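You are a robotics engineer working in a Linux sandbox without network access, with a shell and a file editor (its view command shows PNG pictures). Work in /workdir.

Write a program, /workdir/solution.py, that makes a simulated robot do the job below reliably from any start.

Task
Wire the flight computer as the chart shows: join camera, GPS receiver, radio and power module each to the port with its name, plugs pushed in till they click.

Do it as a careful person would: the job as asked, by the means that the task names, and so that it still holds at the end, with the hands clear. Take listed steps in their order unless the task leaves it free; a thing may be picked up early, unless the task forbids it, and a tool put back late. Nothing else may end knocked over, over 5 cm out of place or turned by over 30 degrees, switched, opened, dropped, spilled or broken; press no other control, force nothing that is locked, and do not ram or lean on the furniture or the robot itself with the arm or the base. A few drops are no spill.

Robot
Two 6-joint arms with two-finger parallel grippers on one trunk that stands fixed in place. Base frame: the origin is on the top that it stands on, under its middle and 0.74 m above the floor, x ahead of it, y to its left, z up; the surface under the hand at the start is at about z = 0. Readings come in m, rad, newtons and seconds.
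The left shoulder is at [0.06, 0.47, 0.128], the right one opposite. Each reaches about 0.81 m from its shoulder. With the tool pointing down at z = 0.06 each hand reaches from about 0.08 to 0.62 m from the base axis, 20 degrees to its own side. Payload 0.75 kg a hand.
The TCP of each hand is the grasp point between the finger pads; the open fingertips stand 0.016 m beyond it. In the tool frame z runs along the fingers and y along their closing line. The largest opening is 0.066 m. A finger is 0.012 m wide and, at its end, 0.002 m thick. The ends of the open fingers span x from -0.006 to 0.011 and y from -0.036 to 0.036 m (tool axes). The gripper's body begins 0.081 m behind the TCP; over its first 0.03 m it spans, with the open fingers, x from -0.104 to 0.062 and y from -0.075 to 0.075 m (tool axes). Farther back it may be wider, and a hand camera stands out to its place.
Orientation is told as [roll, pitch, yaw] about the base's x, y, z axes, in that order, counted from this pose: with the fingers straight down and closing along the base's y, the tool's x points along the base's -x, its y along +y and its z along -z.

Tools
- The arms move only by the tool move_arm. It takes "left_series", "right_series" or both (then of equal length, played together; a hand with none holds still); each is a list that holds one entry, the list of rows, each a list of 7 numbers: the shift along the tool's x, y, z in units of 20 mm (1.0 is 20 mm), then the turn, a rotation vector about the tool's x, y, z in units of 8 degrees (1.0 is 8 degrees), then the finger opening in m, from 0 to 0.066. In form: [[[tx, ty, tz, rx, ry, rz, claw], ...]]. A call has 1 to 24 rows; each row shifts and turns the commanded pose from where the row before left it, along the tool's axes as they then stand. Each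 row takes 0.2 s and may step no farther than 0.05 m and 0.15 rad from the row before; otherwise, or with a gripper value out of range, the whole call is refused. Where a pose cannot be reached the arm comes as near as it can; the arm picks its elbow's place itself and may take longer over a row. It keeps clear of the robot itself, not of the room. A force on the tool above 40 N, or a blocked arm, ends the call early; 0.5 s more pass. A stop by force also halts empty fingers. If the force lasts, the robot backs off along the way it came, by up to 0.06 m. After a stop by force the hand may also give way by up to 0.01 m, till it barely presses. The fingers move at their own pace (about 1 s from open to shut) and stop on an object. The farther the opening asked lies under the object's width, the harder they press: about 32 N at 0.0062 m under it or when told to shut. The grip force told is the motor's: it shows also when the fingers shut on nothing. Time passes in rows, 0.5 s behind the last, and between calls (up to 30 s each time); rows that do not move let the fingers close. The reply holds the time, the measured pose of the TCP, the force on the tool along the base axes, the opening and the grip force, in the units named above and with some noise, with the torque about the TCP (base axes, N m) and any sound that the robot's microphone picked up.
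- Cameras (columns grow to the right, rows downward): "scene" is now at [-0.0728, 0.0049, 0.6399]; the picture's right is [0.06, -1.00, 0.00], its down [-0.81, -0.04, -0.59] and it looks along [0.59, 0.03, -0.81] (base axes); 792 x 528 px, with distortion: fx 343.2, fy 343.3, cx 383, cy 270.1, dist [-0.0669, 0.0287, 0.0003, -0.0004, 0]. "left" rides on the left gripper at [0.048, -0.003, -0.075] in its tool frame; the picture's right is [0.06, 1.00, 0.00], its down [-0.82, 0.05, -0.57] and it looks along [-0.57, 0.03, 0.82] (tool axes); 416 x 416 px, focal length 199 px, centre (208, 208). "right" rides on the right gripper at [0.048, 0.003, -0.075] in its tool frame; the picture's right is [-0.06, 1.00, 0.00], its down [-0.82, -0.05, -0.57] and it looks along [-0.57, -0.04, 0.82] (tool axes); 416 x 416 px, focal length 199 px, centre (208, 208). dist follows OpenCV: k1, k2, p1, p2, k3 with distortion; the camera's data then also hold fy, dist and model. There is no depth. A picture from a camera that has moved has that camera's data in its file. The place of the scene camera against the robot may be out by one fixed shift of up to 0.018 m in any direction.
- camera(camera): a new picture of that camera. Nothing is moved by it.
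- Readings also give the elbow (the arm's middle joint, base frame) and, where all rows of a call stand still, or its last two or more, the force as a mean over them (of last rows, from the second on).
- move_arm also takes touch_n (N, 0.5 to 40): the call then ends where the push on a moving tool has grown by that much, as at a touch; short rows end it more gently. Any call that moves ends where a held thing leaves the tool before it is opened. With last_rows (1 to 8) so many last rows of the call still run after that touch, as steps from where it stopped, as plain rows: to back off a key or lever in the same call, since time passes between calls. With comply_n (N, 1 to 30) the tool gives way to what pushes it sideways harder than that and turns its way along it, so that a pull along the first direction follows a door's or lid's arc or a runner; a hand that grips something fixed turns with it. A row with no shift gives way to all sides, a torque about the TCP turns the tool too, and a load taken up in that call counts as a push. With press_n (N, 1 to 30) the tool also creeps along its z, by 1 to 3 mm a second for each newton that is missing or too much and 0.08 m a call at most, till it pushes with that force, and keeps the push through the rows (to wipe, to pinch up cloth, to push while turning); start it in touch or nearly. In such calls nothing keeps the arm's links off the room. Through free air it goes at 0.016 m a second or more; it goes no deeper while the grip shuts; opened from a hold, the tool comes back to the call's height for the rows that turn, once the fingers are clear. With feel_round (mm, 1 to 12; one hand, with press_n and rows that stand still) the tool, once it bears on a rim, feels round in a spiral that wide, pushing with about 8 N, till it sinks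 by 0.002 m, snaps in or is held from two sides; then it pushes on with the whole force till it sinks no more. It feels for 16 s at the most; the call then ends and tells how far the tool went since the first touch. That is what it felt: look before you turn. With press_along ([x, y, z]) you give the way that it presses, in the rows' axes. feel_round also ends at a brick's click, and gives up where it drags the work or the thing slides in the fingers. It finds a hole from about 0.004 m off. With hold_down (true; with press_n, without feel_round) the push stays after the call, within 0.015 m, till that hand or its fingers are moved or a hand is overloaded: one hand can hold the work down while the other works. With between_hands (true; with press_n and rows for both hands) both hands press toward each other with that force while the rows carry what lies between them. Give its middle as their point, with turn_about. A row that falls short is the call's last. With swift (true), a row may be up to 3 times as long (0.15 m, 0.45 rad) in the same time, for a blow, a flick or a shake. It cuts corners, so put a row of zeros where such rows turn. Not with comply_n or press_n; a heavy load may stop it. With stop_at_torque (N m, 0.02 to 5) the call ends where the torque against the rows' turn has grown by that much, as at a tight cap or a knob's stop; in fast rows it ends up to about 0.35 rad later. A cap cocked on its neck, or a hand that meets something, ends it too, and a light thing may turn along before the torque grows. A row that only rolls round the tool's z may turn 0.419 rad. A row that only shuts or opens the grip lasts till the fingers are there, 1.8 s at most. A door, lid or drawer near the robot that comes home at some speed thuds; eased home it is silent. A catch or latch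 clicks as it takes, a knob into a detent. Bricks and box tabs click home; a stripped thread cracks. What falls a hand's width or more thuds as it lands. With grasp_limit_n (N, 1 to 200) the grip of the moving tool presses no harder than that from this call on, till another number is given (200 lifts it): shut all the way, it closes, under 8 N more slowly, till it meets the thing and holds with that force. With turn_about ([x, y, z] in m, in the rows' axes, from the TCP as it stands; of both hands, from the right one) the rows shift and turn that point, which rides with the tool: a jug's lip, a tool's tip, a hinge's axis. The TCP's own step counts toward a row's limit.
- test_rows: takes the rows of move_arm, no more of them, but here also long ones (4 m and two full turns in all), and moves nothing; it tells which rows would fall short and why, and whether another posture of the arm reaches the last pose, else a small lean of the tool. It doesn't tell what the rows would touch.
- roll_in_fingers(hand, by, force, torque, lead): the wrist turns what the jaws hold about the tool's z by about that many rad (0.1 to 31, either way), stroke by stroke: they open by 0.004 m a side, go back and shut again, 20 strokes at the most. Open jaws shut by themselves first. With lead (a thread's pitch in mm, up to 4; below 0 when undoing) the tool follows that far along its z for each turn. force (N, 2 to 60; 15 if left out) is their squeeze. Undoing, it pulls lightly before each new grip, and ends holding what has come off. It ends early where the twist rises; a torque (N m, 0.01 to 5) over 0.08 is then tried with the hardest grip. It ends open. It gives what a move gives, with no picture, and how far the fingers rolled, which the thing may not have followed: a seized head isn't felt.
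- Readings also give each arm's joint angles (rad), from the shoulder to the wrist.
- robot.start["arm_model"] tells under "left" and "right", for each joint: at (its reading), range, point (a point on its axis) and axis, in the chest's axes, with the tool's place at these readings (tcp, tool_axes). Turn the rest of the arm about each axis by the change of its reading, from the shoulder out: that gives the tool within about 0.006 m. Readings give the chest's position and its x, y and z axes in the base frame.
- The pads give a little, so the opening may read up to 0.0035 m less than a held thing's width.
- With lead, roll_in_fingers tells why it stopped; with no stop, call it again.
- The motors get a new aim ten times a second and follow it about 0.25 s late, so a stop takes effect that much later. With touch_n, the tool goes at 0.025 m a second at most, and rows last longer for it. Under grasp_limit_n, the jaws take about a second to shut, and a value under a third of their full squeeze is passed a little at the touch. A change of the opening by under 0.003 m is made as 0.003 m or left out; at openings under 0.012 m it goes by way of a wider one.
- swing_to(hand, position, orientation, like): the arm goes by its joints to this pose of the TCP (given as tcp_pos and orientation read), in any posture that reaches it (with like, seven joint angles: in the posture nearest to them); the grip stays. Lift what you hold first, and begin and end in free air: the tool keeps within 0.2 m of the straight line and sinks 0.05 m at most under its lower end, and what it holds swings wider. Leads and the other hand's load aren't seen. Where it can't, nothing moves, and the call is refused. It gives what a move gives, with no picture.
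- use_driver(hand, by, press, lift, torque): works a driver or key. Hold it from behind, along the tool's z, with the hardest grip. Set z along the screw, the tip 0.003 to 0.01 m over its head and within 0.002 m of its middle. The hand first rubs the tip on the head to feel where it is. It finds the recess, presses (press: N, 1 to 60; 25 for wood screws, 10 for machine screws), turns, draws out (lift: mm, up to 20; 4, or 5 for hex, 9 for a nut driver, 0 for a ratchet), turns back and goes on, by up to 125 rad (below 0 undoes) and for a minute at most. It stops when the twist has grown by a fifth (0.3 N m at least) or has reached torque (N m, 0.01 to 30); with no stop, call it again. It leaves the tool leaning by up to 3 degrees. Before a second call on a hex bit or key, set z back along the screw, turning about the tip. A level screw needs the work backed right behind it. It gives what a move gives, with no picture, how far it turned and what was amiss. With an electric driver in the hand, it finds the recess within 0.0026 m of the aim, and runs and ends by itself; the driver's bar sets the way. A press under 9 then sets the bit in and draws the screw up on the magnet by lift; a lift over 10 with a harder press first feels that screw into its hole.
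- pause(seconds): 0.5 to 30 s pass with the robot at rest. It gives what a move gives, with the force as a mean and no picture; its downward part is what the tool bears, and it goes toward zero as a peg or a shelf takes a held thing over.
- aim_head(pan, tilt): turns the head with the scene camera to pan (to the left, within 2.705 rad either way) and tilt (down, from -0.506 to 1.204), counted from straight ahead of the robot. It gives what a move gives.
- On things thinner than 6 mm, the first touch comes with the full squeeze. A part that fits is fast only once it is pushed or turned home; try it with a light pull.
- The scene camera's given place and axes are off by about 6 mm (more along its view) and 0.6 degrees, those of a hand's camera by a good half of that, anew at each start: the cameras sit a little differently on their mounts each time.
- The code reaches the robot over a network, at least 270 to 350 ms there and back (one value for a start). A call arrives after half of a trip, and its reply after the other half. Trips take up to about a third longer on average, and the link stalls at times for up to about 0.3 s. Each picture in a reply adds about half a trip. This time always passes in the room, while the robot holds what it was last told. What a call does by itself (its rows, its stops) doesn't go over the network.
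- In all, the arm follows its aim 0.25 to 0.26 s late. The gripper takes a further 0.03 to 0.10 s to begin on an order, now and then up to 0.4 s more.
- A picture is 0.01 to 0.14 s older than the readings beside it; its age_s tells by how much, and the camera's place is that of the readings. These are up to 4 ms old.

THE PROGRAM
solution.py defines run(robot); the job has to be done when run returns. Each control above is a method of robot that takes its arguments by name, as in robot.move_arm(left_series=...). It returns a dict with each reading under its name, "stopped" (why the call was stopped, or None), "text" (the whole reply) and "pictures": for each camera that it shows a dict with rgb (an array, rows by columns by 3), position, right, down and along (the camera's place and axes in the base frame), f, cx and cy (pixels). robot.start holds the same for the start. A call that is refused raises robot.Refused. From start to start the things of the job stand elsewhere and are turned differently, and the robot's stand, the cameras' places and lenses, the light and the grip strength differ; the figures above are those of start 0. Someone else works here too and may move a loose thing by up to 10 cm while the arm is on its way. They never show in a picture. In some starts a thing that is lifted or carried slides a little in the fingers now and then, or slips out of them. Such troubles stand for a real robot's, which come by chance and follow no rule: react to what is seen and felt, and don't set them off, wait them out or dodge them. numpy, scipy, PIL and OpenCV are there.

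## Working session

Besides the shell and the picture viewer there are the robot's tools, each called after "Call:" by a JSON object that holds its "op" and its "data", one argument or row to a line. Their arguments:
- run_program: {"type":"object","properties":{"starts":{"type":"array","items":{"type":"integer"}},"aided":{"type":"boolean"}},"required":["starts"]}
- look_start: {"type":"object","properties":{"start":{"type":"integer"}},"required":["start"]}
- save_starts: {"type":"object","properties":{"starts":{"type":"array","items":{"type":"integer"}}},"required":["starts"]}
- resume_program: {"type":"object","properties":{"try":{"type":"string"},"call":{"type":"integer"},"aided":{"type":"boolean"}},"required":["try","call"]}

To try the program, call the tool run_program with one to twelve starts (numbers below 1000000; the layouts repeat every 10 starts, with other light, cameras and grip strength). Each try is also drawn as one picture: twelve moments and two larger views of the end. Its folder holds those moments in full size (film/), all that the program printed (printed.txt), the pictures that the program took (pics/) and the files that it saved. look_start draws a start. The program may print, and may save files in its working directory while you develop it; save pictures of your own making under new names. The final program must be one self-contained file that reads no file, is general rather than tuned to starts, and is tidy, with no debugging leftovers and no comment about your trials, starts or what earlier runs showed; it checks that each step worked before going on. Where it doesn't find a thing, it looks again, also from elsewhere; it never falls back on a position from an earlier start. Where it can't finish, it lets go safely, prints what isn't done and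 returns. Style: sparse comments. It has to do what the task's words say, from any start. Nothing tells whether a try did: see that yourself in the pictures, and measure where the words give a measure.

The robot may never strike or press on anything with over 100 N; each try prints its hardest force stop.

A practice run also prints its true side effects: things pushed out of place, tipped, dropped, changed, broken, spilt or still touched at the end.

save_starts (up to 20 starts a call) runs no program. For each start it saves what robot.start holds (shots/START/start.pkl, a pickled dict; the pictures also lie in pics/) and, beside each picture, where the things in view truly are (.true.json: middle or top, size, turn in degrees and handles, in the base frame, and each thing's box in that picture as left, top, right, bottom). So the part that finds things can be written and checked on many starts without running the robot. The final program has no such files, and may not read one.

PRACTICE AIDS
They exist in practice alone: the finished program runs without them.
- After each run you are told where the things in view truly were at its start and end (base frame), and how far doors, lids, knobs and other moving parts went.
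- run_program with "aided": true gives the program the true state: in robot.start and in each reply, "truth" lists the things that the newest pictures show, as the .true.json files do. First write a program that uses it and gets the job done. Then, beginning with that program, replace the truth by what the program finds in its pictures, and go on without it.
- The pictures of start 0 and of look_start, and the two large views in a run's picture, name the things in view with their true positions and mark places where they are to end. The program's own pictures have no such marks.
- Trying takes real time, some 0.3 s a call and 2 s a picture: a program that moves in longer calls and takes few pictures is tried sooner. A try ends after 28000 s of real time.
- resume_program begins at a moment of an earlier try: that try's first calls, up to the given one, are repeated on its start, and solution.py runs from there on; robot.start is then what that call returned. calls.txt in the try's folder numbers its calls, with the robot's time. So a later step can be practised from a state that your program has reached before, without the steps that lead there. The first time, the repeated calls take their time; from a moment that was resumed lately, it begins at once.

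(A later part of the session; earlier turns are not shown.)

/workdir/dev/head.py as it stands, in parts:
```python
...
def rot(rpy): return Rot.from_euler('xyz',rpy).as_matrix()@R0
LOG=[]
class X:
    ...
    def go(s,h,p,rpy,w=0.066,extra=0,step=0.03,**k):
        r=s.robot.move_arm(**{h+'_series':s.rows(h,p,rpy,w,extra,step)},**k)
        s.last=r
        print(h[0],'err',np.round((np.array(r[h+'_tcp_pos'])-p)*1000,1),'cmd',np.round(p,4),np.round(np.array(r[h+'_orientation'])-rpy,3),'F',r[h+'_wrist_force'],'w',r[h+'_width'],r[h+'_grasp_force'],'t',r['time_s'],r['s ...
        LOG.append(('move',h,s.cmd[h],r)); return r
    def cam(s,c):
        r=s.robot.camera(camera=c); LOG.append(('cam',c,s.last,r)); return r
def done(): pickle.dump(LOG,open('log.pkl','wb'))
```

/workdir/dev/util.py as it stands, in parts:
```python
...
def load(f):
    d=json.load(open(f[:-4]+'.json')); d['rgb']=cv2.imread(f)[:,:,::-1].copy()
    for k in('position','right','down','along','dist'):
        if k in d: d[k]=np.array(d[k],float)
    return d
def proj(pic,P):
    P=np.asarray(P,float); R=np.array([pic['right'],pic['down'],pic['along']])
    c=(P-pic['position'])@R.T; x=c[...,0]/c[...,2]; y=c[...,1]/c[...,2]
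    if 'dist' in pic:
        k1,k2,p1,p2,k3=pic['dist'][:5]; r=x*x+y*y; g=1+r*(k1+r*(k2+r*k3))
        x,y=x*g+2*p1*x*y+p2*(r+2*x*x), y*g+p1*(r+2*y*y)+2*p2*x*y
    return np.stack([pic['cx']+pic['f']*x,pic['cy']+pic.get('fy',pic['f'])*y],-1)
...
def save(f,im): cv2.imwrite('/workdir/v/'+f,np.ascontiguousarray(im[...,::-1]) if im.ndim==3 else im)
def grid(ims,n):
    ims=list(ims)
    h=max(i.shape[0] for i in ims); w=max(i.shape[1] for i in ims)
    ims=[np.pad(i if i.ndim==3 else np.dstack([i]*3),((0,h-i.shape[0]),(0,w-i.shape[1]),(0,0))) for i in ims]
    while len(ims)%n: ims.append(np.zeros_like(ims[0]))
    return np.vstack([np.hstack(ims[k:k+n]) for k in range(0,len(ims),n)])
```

View /workdir/v/h.png

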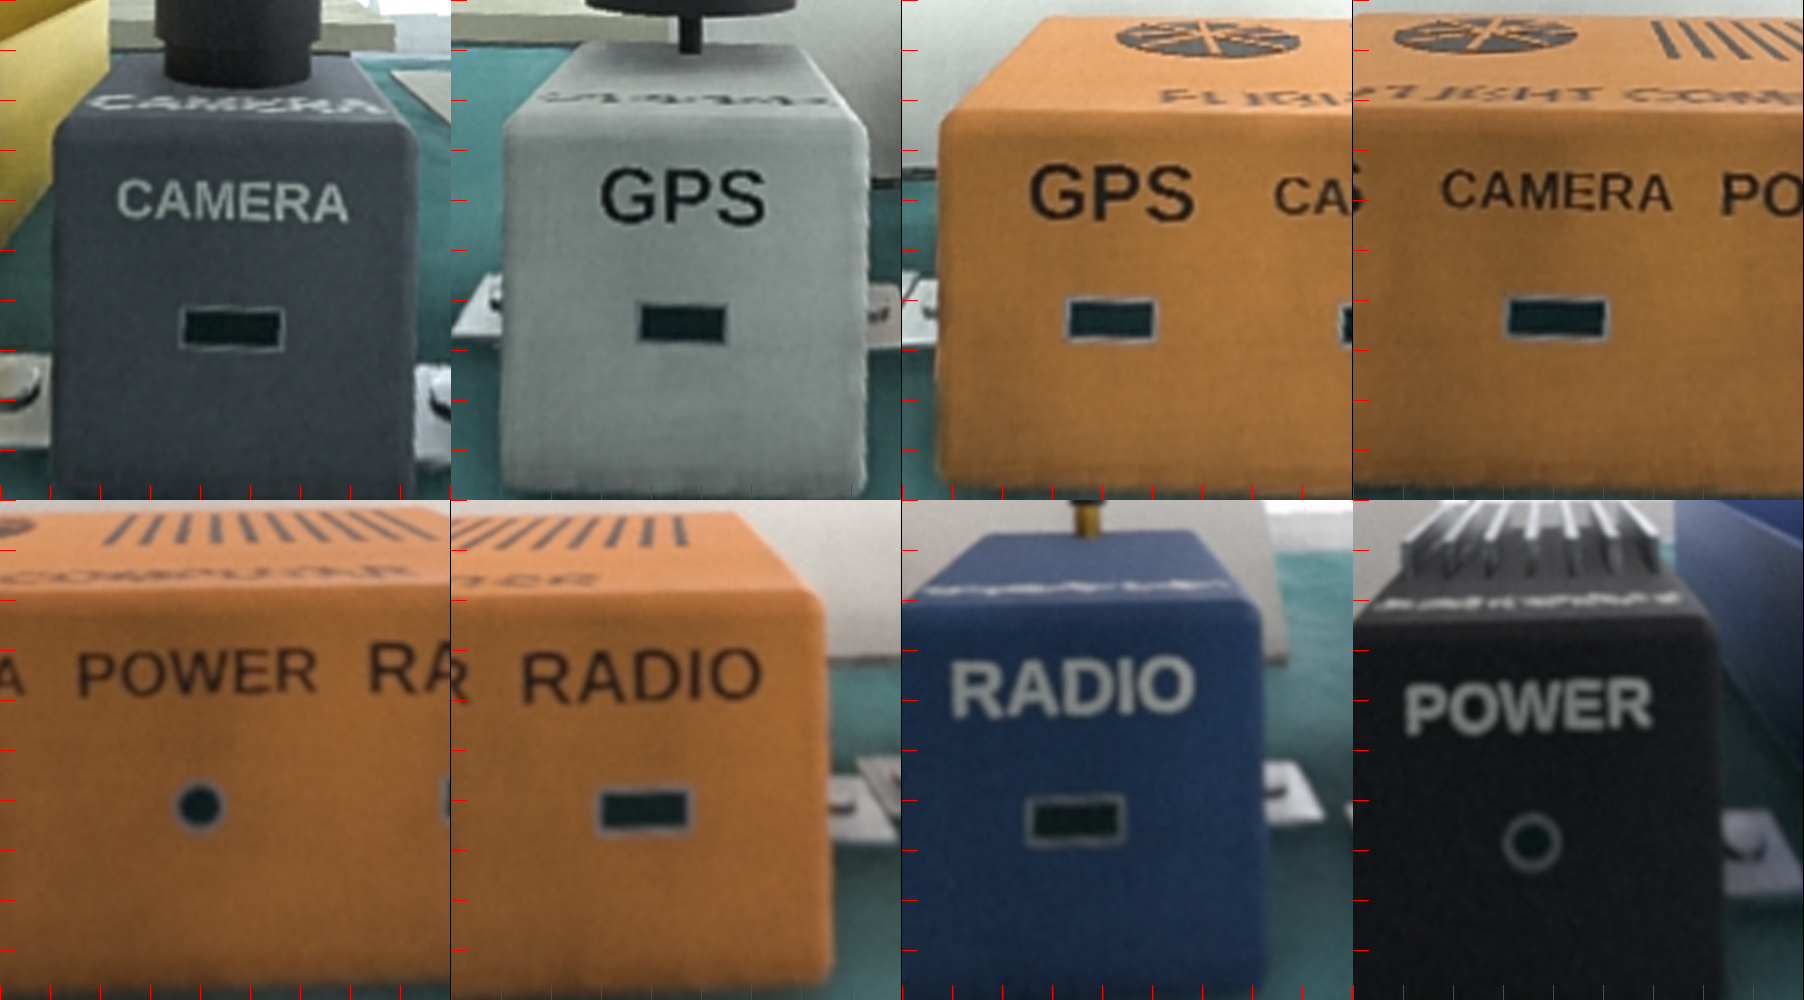

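```bash
cd /workdir; cat > dev/ba.py <<'EOF'
import sys; sys.path.insert(0,'dev')
from util import *
from scipy.optimize import least_squares
from scipy.ndimage import map_coordinates
G=dict(Wc=.2,H=.06,Dc=.1,Wm=.06,y1=.175,y2=.285,p1=.0225,p2=.0675,hp=.028,r=.003,aw=.016,ah=.0062,bw=.0137,bh=.006,cd=.0066,Dm1=.07,Dm2=.05,Dr=.07,Dp=.06,Hm=.06)
def model(g):
    E=[]
    def line(a,b,r,out,step=.004,kind=0):
        a=np.array(a,float);b=np.array(b,float);n=step
        for t in (np.arange(n)+.5)/n: E.append([*(a+(b-a)*t),*((b-a)/np.linalg.norm(b-a)),r,*out,kind])
    r=g['r']
    for y,W,D,H in((0,g['Wc'],g['Dc'],g['H']),(g['y1'],g['Wm'],g['Dm1'],g['Hm']),(-g['y1'],g['Wm'],g['Dr'],g['Hm']),(g['y2'],g['Wm'],g['Dm2'],g['Hm']),(-g['y2'],g['Wm'],g['Dp'],g['Hm'])):
        n=30 if y==0 else 8
        a,b=y+W/2-r,y-W/2+r
        line((r,a-.002,r),(r,b+.002,r),r,(-1,0,0),n,1)
        line((D-r,a-.002,H-r),(D-r,b+.002,H-r),r,(0,0,1),n if y==0 else 6,2)
        for s,yy in((1,a),(-1,b)):
            line((r,yy,r+.002),(r,yy,H-r-.002),r,(-1,0,0),8,3+(s>0))
            line((r+.002,yy,H-r),(D-r-.002,yy,H-r),r,(0,0,1),8,5+(s>0))
    for y,k in((g['y2'],'a'),(g['y1'],'b'),(g['p2'],'b'),(g['p1'],'a'),(-g['p1'],'c'),(-g['p2'],'b'),(-g['y1'],'b'),(-g['y2'],'c')):
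        z=g['hp']
        if k=='c':
            for t in np.arange(12)*np.pi/6:
                E.append([0,y+g['cd']/2*np.cos(t),z+g['cd']/2*np.sin(t),0,-np.sin(t),np.cos(t),0,0,np.cos(t),np.sin(t),0])
        else:
            w,h=g[k+'w']/2,g[k+'h']/2
            for s in(1,-1):
                line((0,y-w*.85,z+s*h),(0,y+w*.85,z+s*h),0,(0,0,s),6)
                line((0,y+s*w,z-h*.6),(0,y+s*w,z+h*.6),0,(0,s,0),3)
    return np.array(E)
def posed(pic,x):
    q=dict(pic); R=Rot.from_rotvec(x[3:]).as_matrix()
    q['position']=pic['position']+x[:3]
    for k in('right','down','along'): q[k]=R@pic[k]
    return q
def points(E,c):
    P=E[:,:3];T=E[:,3:6];v=P-c
    n=np.cross(T,v);n/=np.linalg.norm(n,axis=1)[:,None]
    kind=E[:,10]
    ref=np.array([(0,0,0),(0,0,-1),(0,0,1),(0,-1,0),(0,1,0),(0,-1,1),(0,1,1)],float)[kind.astype(int)]
    ref[kind==0]=E[kind==0,7:10]
    n*=np.sign((n*ref).sum(1))[:,None]
    vis=np.ones(len(E),bool)
    vis[kind==3]=(v[kind==3,1]<-0.004);vis[kind==4]=(v[kind==4,1]>0.004)
    vis[kind==5]=(v[kind==5,1]<-0.004);vis[kind==6]=(v[kind==6,1]>0.004)
    return P+n*E[:,6:7],n,vis
def measure(pic,E,L,mask):
    P,n,vis=points(E,pic['position'])
    u=proj(pic,P);t=proj(pic,P+E[:,3:6]*1e-4)-u;t/=np.linalg.norm(t,axis=1)[:,None]
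    m=np.stack([t[:,1],-t[:,0]],1);m*=np.sign(((proj(pic,P+n*1e-4)-u)*m).sum(1))[:,None]
    h,w=pic['rgb'].shape[:2]
    vis&=(u[:,0]>3)&(u[:,0]<w-4)&(u[:,1]>3)&(u[:,1]<h-4)&((P-pic['position'])@pic['along']>0.03)
    ui=np.clip(u.astype(int),0,[w-1,h-1])
    if mask is not None: vis&=~mask[ui[:,1],ui[:,0]]
    s=np.arange(-L-1,L+1.01,.25)
    im=pic['rgb'].astype(np.float32)
    pr=0
    for k in(-1,0,1):
        q=(u[:,None]+m[:,None]*s[None,:,None]+k*t[:,None]).astype(np.float32)
        pr=pr+cv2.remap(im,q[...,0],q[...,1],cv2.INTER_CUBIC)/3
    d=pr[:,4:]-pr[:,:-4];s=s[2:-2]
    gm=np.linalg.norm(d,axis=2)
    port=E[:,10]==0
    gm[port]=np.maximum(d[port].sum(2),0)/1.7
    gm=cv2.GaussianBlur(gm,(9,1),1.5)
    pk=(gm[:,1:-1]>gm[:,:-2])&(gm[:,1:-1]>=gm[:,2:])
    sc=np.where(pk,gm[:,1:-1]*np.exp(-.5*(s[1:-1]/L*1.3)**2),0)
    j=sc.argmax(1)+1;i=np.arange(len(E))
    a,b,c=gm[i,j-1],gm[i,j],gm[i,j+1]
    off=s[j]+.25*np.clip((a-c)/(2*(a-2*b+c)-1e-9),-1,1)
    vis&=sc.max(1)>6
    return u+m*off[:,None],m,vis
def resid(pic,E,meas):
    q,m,vis=meas
    P,_,_=points(E,pic['position'])
    return ((proj(pic,P)-q)*m).sum(1)[vis]
def fitpose(pic,E,x,mask,Ls,sig):
    for L in Ls:
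        meas=measure(posed(pic,x),E,L,mask)
        x=least_squares(lambda x:np.r_[resid(posed(pic,x),E,meas),x/sig],x,loss='cauchy',f_scale=max(.4,L/5),x_scale=sig).x
    return x,meas
def fingermask(fs):
    st=np.stack([load(f)['rgb'].max(2) for f in fs]); m=(np.percentile(st,75,axis=0)<75).astype(np.uint8)
    return cv2.dilate(cv2.morphologyEx(m,cv2.MORPH_OPEN,np.ones((5,5))),np.ones((9,9)))>0
def draw(pic,E,meas,s=3):
    im=cv2.resize(pic['rgb'],None,fx=s,fy=s,interpolation=cv2.INTER_CUBIC)
    u=proj(pic,points(E,pic['position'])[0])
    for a,b,v in zip(u,meas[0],meas[2]):
        if v:
            cv2.circle(im,tuple(np.round((a+.5)*s-.5).astype(int)),2,(0,255,0),-1);cv2.circle(im,tuple(np.round((b+.5)*s-.5).astype(int)),1,(255,0,0),-1)
    return im
if __name__=='__main__':
    O=np.array([.369,-.055,0]);E=model(G);data=[]
    sig=np.array([.02]*3+[.1]*3)
    for h in('left','right'):
        fs=[f for f in sorted(glob.glob(f'runs/003_start0/pics/*{h}.png')) if '000_' not in f]
        mask=fingermask(fs);x=np.zeros(6)
        for f in fs:
            p=load(f);p['position']=p['position']-O
            best=None
            for dy in np.arange(-.012,.0121,.003):
              for dz in np.arange(-.012,.0121,.003):
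                for dx in(-.005,0,.005):
                  x=np.array([dx,dy,dz,0,0,0]);me=measure(posed(p,x),E,3,mask);r=resid(posed(p,x),E,me)
                  sc=np.exp(-r*r/4).sum()
                  if best is None or sc>best[0]: best=(sc,x)
            x,me=fitpose(p,E,best[1],mask,(5,4,3,2,2),sig)
            r=resid(posed(p,x),E,me)
            print(f[-13:],np.round(x[:3]*1000,1),np.round(np.degrees(x[3:]),2),len(r),np.round(np.median(abs(r)),2),(abs(r)<1).mean().round(2))
            data.append([f,p,x,mask,me])
    pickle.dump(data,open('dev/ba.pkl','wb'))
    save('h.png',grid([draw(posed(d[1],d[2]),E,d[4],2)[::-1,::-1][100:600,100:732] for d in [data[i] for i in(0,2,4,7,10,13,14,18,21)]],3))
EOF
time python3 dev/ba.py
```

```text
/007_left.png [10.4  0.8 -1.7] [0.09 0.13 0.25] 65 0.38 0.86
/009_left.png [-3.3 -4.1  1.1] [ 1.6  -2.66  3.99] 24 0.15 0.92
/012_left.png [ 5.7 -0.4 -4. ] [ 0.45 -2.84  0.6 ] 62 0.39 0.85
/014_left.png [-2.9 -6.  33.4] [0.75 6.04 2.64] 46 0.19 0.87
/017_left.png [ 8.2 -6.8 -6.3] [ 0.26 -1.6   2.19] 82 0.24 0.85
/019_left.png [ 7.4  0.4 -5.6] [-2.09 -1.42 -0.66] 78 0.24 0.82
/021_left.png [ 6.8 -9.8 -6.7] [ 0.73 -1.83  2.25] 81 0.27 0.91
/024_left.png [11.1 -7.8  1.1] [-0.21  1.88  1.78] 126 0.44 0.86
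/026_left.png [10.5  2.4 -4.5] [-0.71  0.12  0.86] 87 0.19 0.9
/028_left.png [12.6 -5.  -1. ] [-0.04  1.17  2.16] 104 0.22 0.96
/031_left.png [12.1 -4.3 -2.9] [0.03 0.5  2.05] 73 0.29 0.86
/033_left.png [17.   2.2 -3.2] [-1.4   1.15 -0.09] 66 0.41 0.73
/036_left.png [ 8.   1.1 -6.4] [-1.08 -0.43  0.9 ] 66 0.2 0.97
/038_left.png [ 5.5 -1.2 -2.9] [-0.76 -0.22  0.74] 96 0.23 0.94
042_right.png [-6.4 -3.2  0.8] [-0.46 -1.06  0.63] 24 0.28 0.88
044_right.png [-2.2 -4.2 11.9] [ 1.31  0.51 -0.81] 22 0.15 0.95
047_right.png [-4.6  1.6 19.3] [0.4  2.25 0.98] 29 0.23 0.69
049_right.png [ 5.8 -2.   3.2] [-0.74 -0.36 -1.78] 37 0.23 0.89
051_right.png [ 5.2 -4.5  1. ] [ 0.31  1.36 -0.66] 54 0.37 0.85
054_right.png [ -3.3 -11.    8.6] [-1.07 -1.16 -0.68] 48 0.57 0.81
056_right.png [ 11.8   5.1 -11.4] [-0.94 -1.88 -3.44] 77 0.38 0.73
058_right.png [16.  -1.3 -5.6] [ 0.62  1.16 -1.49] 113 0.37 0.75
061_right.png [19.3 -7.4 -8.2] [ 0.13  0.41 -2.18] 82 0.38 0.68
063_right.png [ 15.5 -10.9   1.5] [1.58 2.56 0.46] 118 0.32 0.76
065_right.png [ 8.7 -0.6 -2.1] [-0.73  0.   -3.18] 50 0.23 0.68
068_right.png [22.6 -7.8 -2.3] [1.96 1.64 0.38] 46 0.21 0.93
070_right.png [ 8.8  8.2 -0.9] [-1.59  0.04 -3.34] 54 0.25 0.78
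073_right.png [ -8.4 -14.3 -19. ] [-0.85 -2.17  1.71] 59 0.31 0.88
real	0m29.291s
user	0m29.168s
sys	0m0.168s
```

View /workdir/v/h.png

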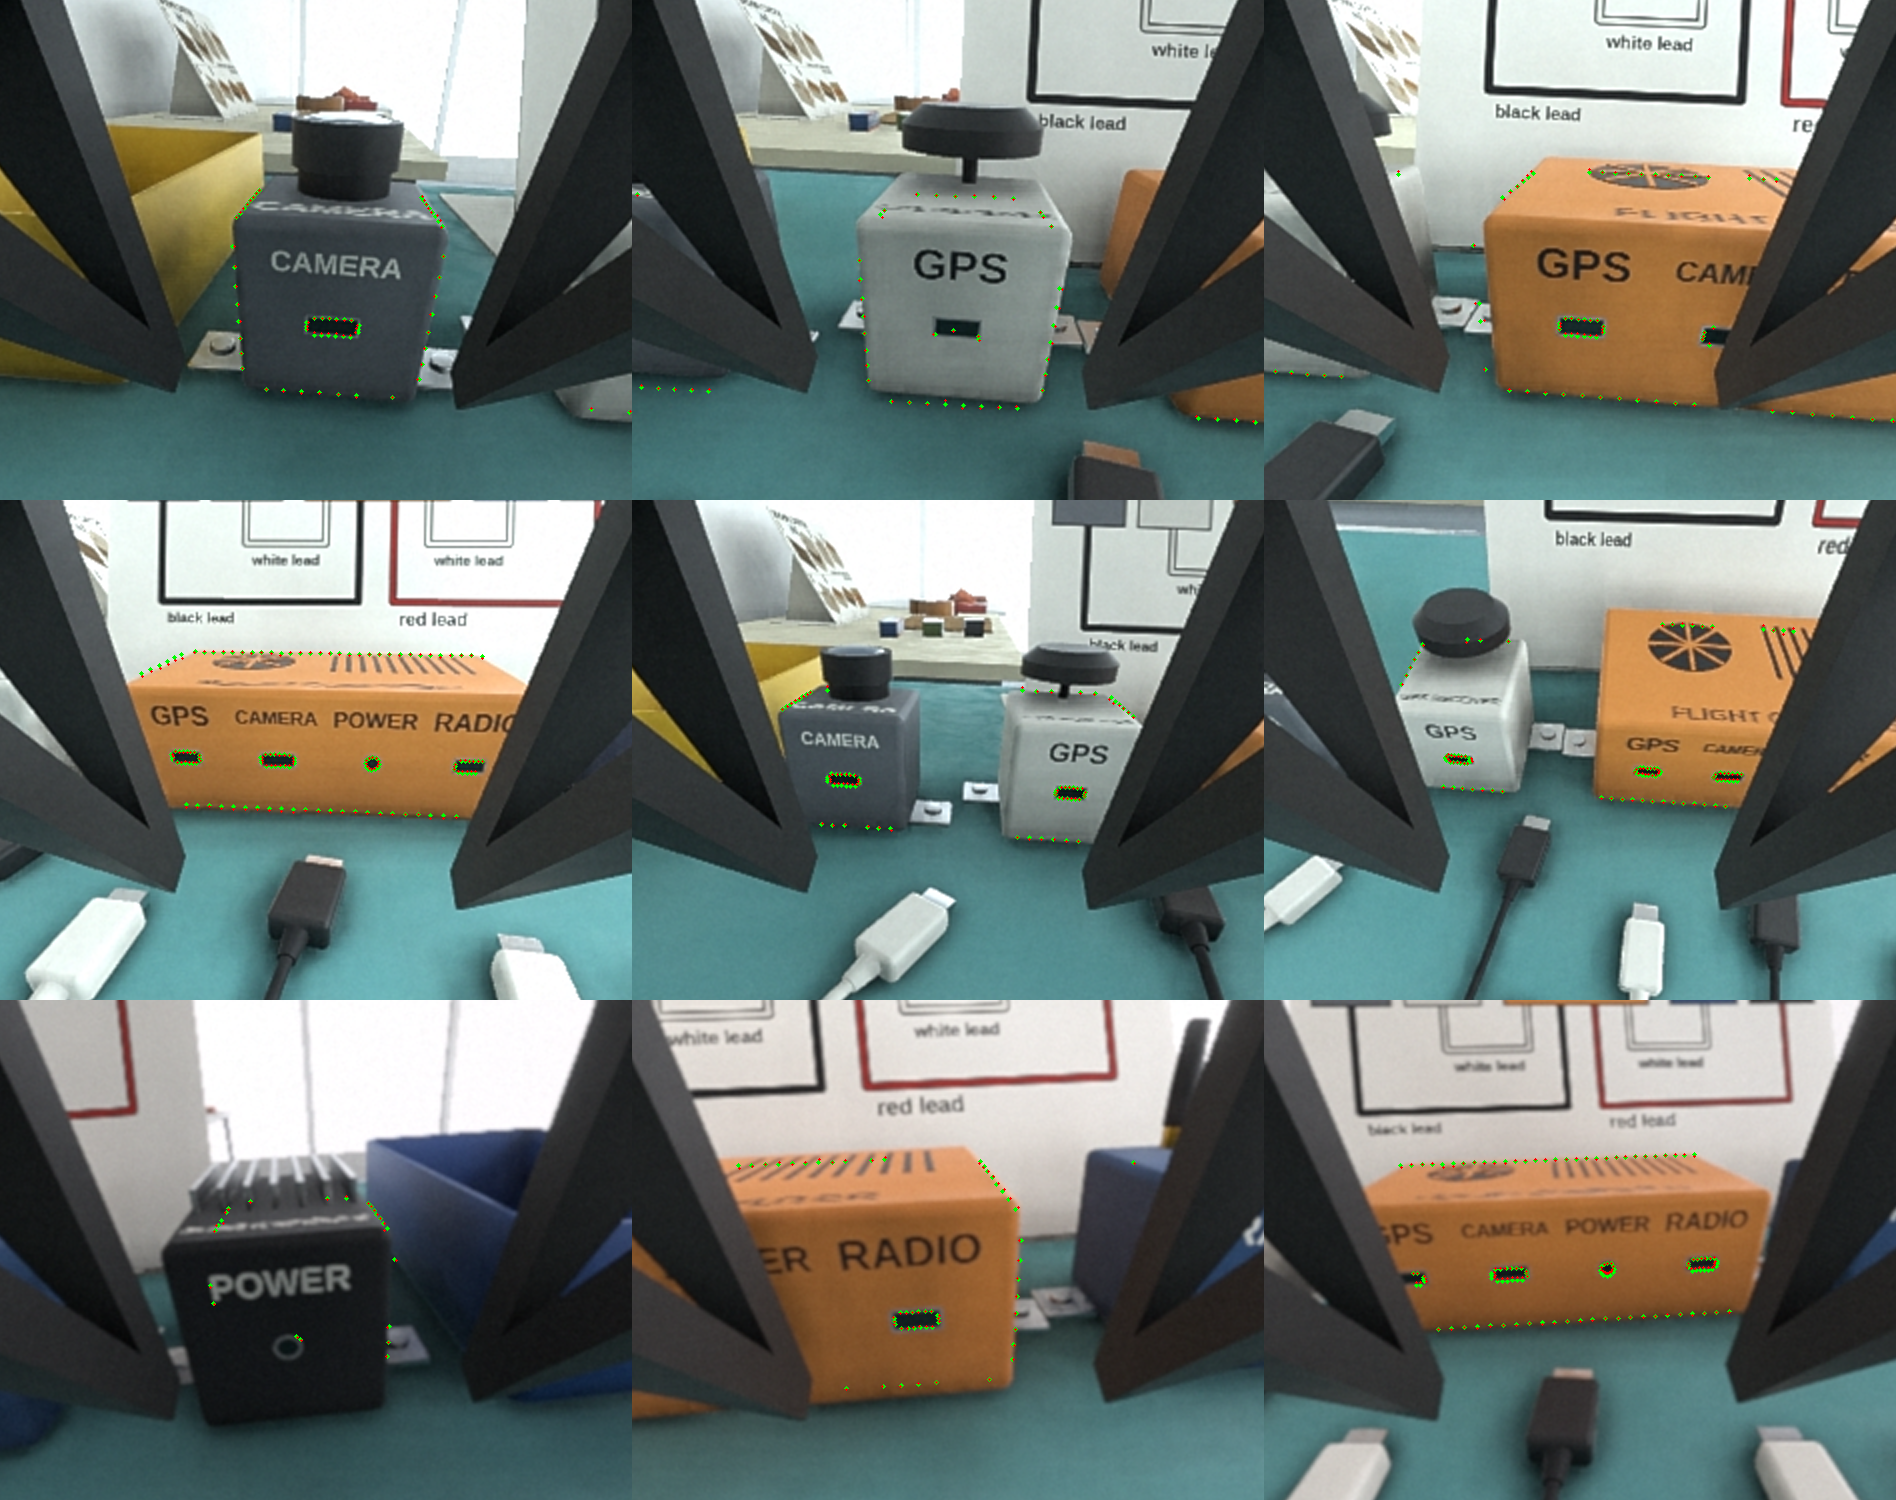

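```bash
cd /workdir; cat > dev/t1.py <<'EOF'
import sys; sys.path.insert(0,'dev')
from util import *
ims=[]
def patch(p,c,yaw,z):
    a=np.radians(yaw+90); d=np.array([np.cos(a),np.sin(a),0]); l=np.array([-d[1],d[0],0])
    S,T=np.meshgrid(np.arange(.045,-.055,-.0002),np.arange(.025,-.025,-.0002),indexing='ij')
    uv=proj(p,np.array([c[0],c[1],z])+S[...,None]*d+T[...,None]*l).astype(np.float32)
    o=cv2.remap(p['rgb'],uv[...,0],uv[...,1],cv2.INTER_CUBIC)
    for k in range(25,500,50): cv2.line(o,(0,k),(15,k),(255,0,0)); cv2.line(o,(k,485),(k,500),(255,0,0))
    return o
for f,c,yaw in(('002_start0/pics/010_left',(.291,-.049),-101),('002_start0/pics/006_left',(.267,.017),-95),('002_start0/pics/006_left',(.315,.079),-101),('002_start0/pics/016_left',(.286,.189),-121),('003_start0/pics/073_right',(.249,-.161),-93),('003_start0/pics/073_right',(.255,-.113),-95),('003_start0/pics/070_right',(.243,-.291),-93)):
    p=load(f'runs/{f}.png'); ims.append(patch(p,c,yaw,.012))
save('h.png',grid(ims,7))
EOF
python3 dev/t1.py
```

```text
(no output)
```

View /workdir/v/h.png

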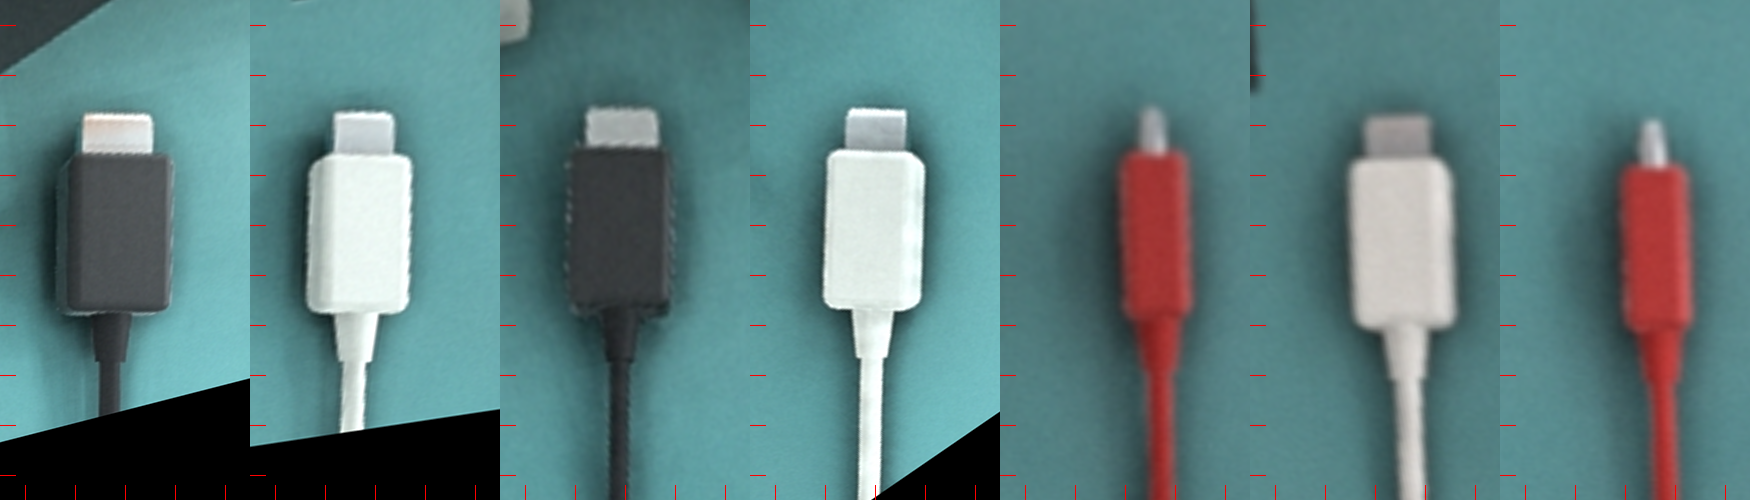

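```bash
cd /workdir; cat >> dev/head.py <<'EOF'
import builtins
_f=open('trace.txt','w')
def print(*a):
    builtins.print(*a,file=_f); _f.flush()
def plug(r,name,near):
    c=[t for t in r['truth'] if t['name']==name]
    return min(c,key=lambda t:np.linalg.norm(np.array(t['centre'])-near))
EOF
cat dev/head.py > solution.py; cat >> solution.py <<'EOF'
def run(robot):
    x=X(robot); LOG.append(('start',None,None,robot.start))
    x.go('right',[0.25,-0.40,0.2],[0,0,0])
    h='left';T=-0.436
    t=plug(robot.start,'black plug',[.291,-.049,0]);yaw=np.radians(t['yaw']+90);d=np.array([np.cos(yaw),np.sin(yaw),0])
    p=np.array(t['centre'])-0.006*d
    o=[0,T,yaw]
    x.go(h,[p[0],p[1],0.10],o,0.04)
    x.go(h,[p[0],p[1],0.04],o,0.04);x.cam(h)
    r=x.go(h,[p[0],p[1],0.0],o,0.04,step=0.004,touch_n=4);print(r['text']);x.cam(h)
    x.cmd[h]=(np.array(r[h+'_tcp_pos']),rot(r[h+'_orientation']))
    r=robot.move_arm(left_series=[[[0,0,0,0,0,0,0.04]]*2]);print(r[h+'_tcp_pos'],r[h+'_wrist_force'])
    r=robot.move_arm(left_series=[[[0,0,0,0,0,0,0.0]]]);print(r['text']);r=x.cam(h);print(plug(r,'black plug',p))
    x.go(h,[p[0],p[1],0.045],o,0.0);r=x.cam(h);print(plug(r,'black plug',p))
    goal=np.array([0.363-0.0255-0.008,-0.0305,0.028])
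    q=goal+[-0.006,0,0.012];o=[0,T,0]
    for k in range(5):
        x.go(h,q,o,0.0);r=x.cam(h);t=plug(r,'black plug',goal);print(t)
        q=q+goal-t['centre']
    R=x.cmd[h][1]
    r=robot.move_arm(left_series=[[[0,0,0,0,0,0,0.0]]*10],press_n=20,feel_round=4,press_along=[float(v) for v in R.T@[1,0,0]]);print(r['text']);r=x.cam(h);print(plug(r,'black plug',goal))
    r=robot.move_arm(left_series=[[[0,0,0,0,0,0,0.035]]]);print(r['text']);r=x.cam(h);print(plug(r,'black plug',goal))
    x.cam('scene')
    done()
EOF
```

```text
(no output)
```

Call:
{"op": "run_program", "data": {
  "starts": [0],
  "aided": true
}}

```text
start 0: the program ran to its end; ended at 33 s after 26 calls; force stops 0; side effects: none; picture: runs/004_start0/film.png
truly, at the start (base frame, m): black lead middle [0.191, 0.035, 0.003]; black plug middle [0.315, 0.079, 0.006], turned -101.0 degrees; black plug middle [0.291, -0.049, 0.006], turned -101.0 degrees; white lead middle [0.156, 0.192, 0.003]; white plug middle [0.286, 0.189, 0.006], turned -121.0 degrees; white plug middle [0.218, 0.078, 0.006], turned -121.0 degrees; white lead middle [0.148, -0.039, 0.004]; white plug middle [0.267, 0.017, 0.006], turned -95.0 degrees; white plug middle [0.255, -0.113, 0.006], turned -95.0 degrees; red lead middle [0.132, -0.22, 0.003]; red plug middle [0.249, -0.161, 0.006], turned -93.0 degrees; red plug middle [0.243, -0.291, 0.006], turned -93.0 degrees; wiring chart middle [0.587, -0.077, 0.133], turned -88.0 degrees; parts bin middle [0.47, 0.36, 0.03], turned -90.0 degrees; parts bin middle [0.47, -0.46, 0.03], turned -90.0 degrees
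truly, at the end (base frame, m): black lead middle [0.212, 0.034, 0.003]; black plug middle [0.315, 0.079, 0.006], turned -101.0 degrees; black plug middle [0.334, -0.018, 0.006], turned -85.0 degrees; white lead middle [0.156, 0.192, 0.003]; white plug middle [0.286, 0.189, 0.006], turned -121.0 degrees; white plug middle [0.218, 0.078, 0.006], turned -121.0 degrees; white lead middle [0.148, -0.039, 0.004]; white plug middle [0.267, 0.017, 0.006], turned -95.0 degrees; white plug middle [0.255, -0.113, 0.006], turned -95.0 degrees; red lead middle [0.132, -0.22, 0.003]; red plug middle [0.249, -0.161, 0.006], turned -93.0 degrees; red plug middle [0.243, -0.291, 0.006], turned -93.0 degrees; wiring chart middle [0.587, -0.077, 0.133], turned -88.0 degrees; parts bin middle [0.47, -0.46, 0.03], turned -90.0 degrees; parts bin middle [0.47, -0.61, 0.03], turned -90.0 degrees; parts bin middle [0.47, 0.36, 0.03], turned -90.0 degrees
```

```bash
cd /workdir; grep -v "^right\|^chest\|^head\|elbow\|joint\|^time" runs/004_start0/trace.txt | cut -c1-330; cat > dev/sheet.py <<'EOF'
import sys; sys.path.insert(0,'/workdir/dev')
from util import *
d=sys.argv[1]; n=int(sys.argv[2]); sel=sys.argv[3] if len(sys.argv)>3 else ':'
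box=[int(v) for v in sys.argv[4].split(',')] if len(sys.argv)>4 else [108,100,200,220,2]
fs=[f for f in sorted(glob.glob(d+'/pics/*left.png')+glob.glob(d+'/pics/*right.png')) if '000_' not in f]
if ':' in sel: fs=eval('fs['+sel+']')
else: fs=[f for f in fs if int(f.split('/')[-1].split('_')[0]) in map(int,sel.split(','))]
ims=[]
for f in fs:
    im=load(f)['rgb'][::-1,::-1][box[1]:box[1]+box[3],box[0]:box[0]+box[2]]
    im=cv2.resize(im,None,fx=box[4],fy=box[4],interpolation=cv2.INTER_CUBIC)
    cv2.putText(im,f.split('/')[-1][:-4],(5,15),0,0.5,(255,0,0),1); ims.append(im)
save('h.png',grid(ims,n))
EOF
python3 dev/sheet.py runs/004_start0 4
```

```text
r err [0.7 1.2 1.1] cmd [ 0.25 -0.4   0.2 ] [ 0.002  0.003 -0.001] F [3.3, 0.2, 2.8] w 0.0659 0.1 t 2.3  
l err [-1.2 -0.2  6.3] cmd [ 0.2851 -0.0479  0.1   ] [-0.004 -0.002  0.002] F [0.3, 0.0, 2.6] w 0.04 0.1 t 4.4  
l err [-0.2 -1.3  7.3] cmd [ 0.2851 -0.0479  0.04  ] [-0.007 -0.007  0.002] F [0.7, -0.3, 2.1] w 0.04 0.1 t 5.9  
l err [-0.1 -0.9 20.6] cmd [ 0.2851 -0.0479  0.    ] [-0.007 -0.009  0.002] F [-1.1, 2.5, 0.8] w 0.0399 0.0 t 9.1 stopped in row 9 (left hand): the force on the tool changed by as much as was asked; the commanded pose now lies on the row's line, as far along as the tool got ["stopped in row 9 (left hand): the force on the tool c
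left_tcp_pos: [0.285, -0.0488, 0.0206]
left_orientation: [-0.007, -0.445, -0.19]
left_wrist_force: [-1.1, 2.5, 0.8]
left_ft_torque: [-0.18, 0.01, -0.04]
left_width: 0.0399
left_grasp_force: 0.0
stopped in row 9 (left hand): the force on the tool changed by as much as was asked; the commanded pose now lies on the row's line, as far along as the tool got
[0.2848, -0.0466, 0.0202] [-1.4, 5.3, -0.4]
left_tcp_pos: [0.2849, -0.0468, 0.0202]
left_orientation: [0.005, -0.442, -0.192]
left_wrist_force: [0.9, -3.2, 1.1]
left_mean force: [-0.08, -0.16, 0.48]
left_ft_torque: [0.14, 0.04, 0.09]
left_width: 0.0197
left_grasp_force: 31.7
{'name': 'black plug', 'centre': [0.291, -0.048, 0.006], 'size': [0.021, 0.012, 0.051], 'yaw': -100.0, 'tilt': 90, 'foot_top_z': [0.0, 0.012]}
l err [ -2.1   4.5 -14.2] cmd [ 0.2851 -0.0479  0.045 ] [ 0.039  0.015 -0.019] F [1.1, -1.0, -4.3] w 0.0197 31.8 t 14.1  
{'name': 'black plug', 'centre': [0.289, -0.044, 0.017], 'size': [0.021, 0.012, 0.051], 'yaw': -100.0, 'tilt': 89, 'foot_top_z': [0.01, 0.024]}
l err [-0.2  2.6  3.3] cmd [ 0.3235 -0.0305  0.04  ] [ 0.005  0.001 -0.005] F [-2.5, 8.4, 0.2] w 0.0197 31.7 t 15.9  
{'name': 'black plug', 'centre': [0.33, -0.028, 0.029], 'size': [0.021, 0.012, 0.051], 'yaw': -89.0, 'tilt': 89, 'foot_top_z': [0.023, 0.035]}
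l err [1.5 2.7 3.3] cmd [ 0.323 -0.033  0.039] [ 0.003  0.    -0.002] F [-2.8, 8.4, 0.7] w 0.0197 31.3 t 17.6  
{'name': 'black plug', 'centre': [0.331, -0.03, 0.028], 'size': [0.021, 0.012, 0.051], 'yaw': -89.0, 'tilt': 90, 'foot_top_z': [0.022, 0.034]}
l err [1.7 2.3 3.3] cmd [ 0.3215 -0.0335  0.039 ] [ 0.003  0.    -0.003] F [-0.6, 4.7, -0.1] w 0.0197 32.4 t 19.3  
{'name': 'black plug', 'centre': [0.329, -0.031, 0.028], 'size': [0.021, 0.012, 0.051], 'yaw': -89.0, 'tilt': 90, 'foot_top_z': [0.022, 0.034]}
l err [1.  1.8 3.2] cmd [ 0.322 -0.033  0.039] [ 0.003  0.    -0.003] F [-1.8, 7.5, 0.7] w 0.0197 32.2 t 20.9  
{'name': 'black plug', 'centre': [0.329, -0.031, 0.028], 'size': [0.021, 0.012, 0.051], 'yaw': -89.0, 'tilt': 90, 'foot_top_z': [0.022, 0.034]}
l err [0.4 1.3 3.2] cmd [ 0.3225 -0.0325  0.039 ] [ 0.005  0.    -0.003] F [0.0, 2.0, 1.4] w 0.0197 31.8 t 22.5  
{'name': 'black plug', 'centre': [0.329, -0.031, 0.028], 'size': [0.021, 0.012, 0.051], 'yaw': -89.0, 'tilt': 90, 'foot_top_z': [0.021, 0.034]}
left_tcp_pos: [0.3287, -0.0351, 0.0301]
left_orientation: [0.021, -0.4, -0.07]
left_wrist_force: [-11.9, 3.0, -2.7]
left_mean force: [-7.56, 3.56, 0.04]
left_ft_torque: [-0.16, 0.02, 0.0]
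left_width: 0.0197
left_grasp_force: 32.1
the left tool went since the first touch: [0.0003, 0.0027, -0.011]
{'name': 'black plug', 'centre': [0.334, -0.035, 0.016], 'size': [0.021, 0.012, 0.051], 'yaw': -92.0, 'tilt': 88, 'foot_top_z': [0.008, 0.023]}
left_tcp_pos: [0.352, -0.024, 0.0319]
left_orientation: [0.017, -0.41, -0.031]
left_wrist_force: [-5.4, -1.2, -5.1]
left_mean force: [-6.14, -0.89, -3.91]
left_ft_torque: [0.02, 0.09, 0.12]
left_width: 0.0344
left_grasp_force: 0.1
{'name': 'black plug', 'centre': [0.334, -0.018, 0.006], 'size': [0.021, 0.012, 0.051], 'yaw': -85.0, 'tilt': 90, 'foot_top_z': [0.0, 0.012]}
```

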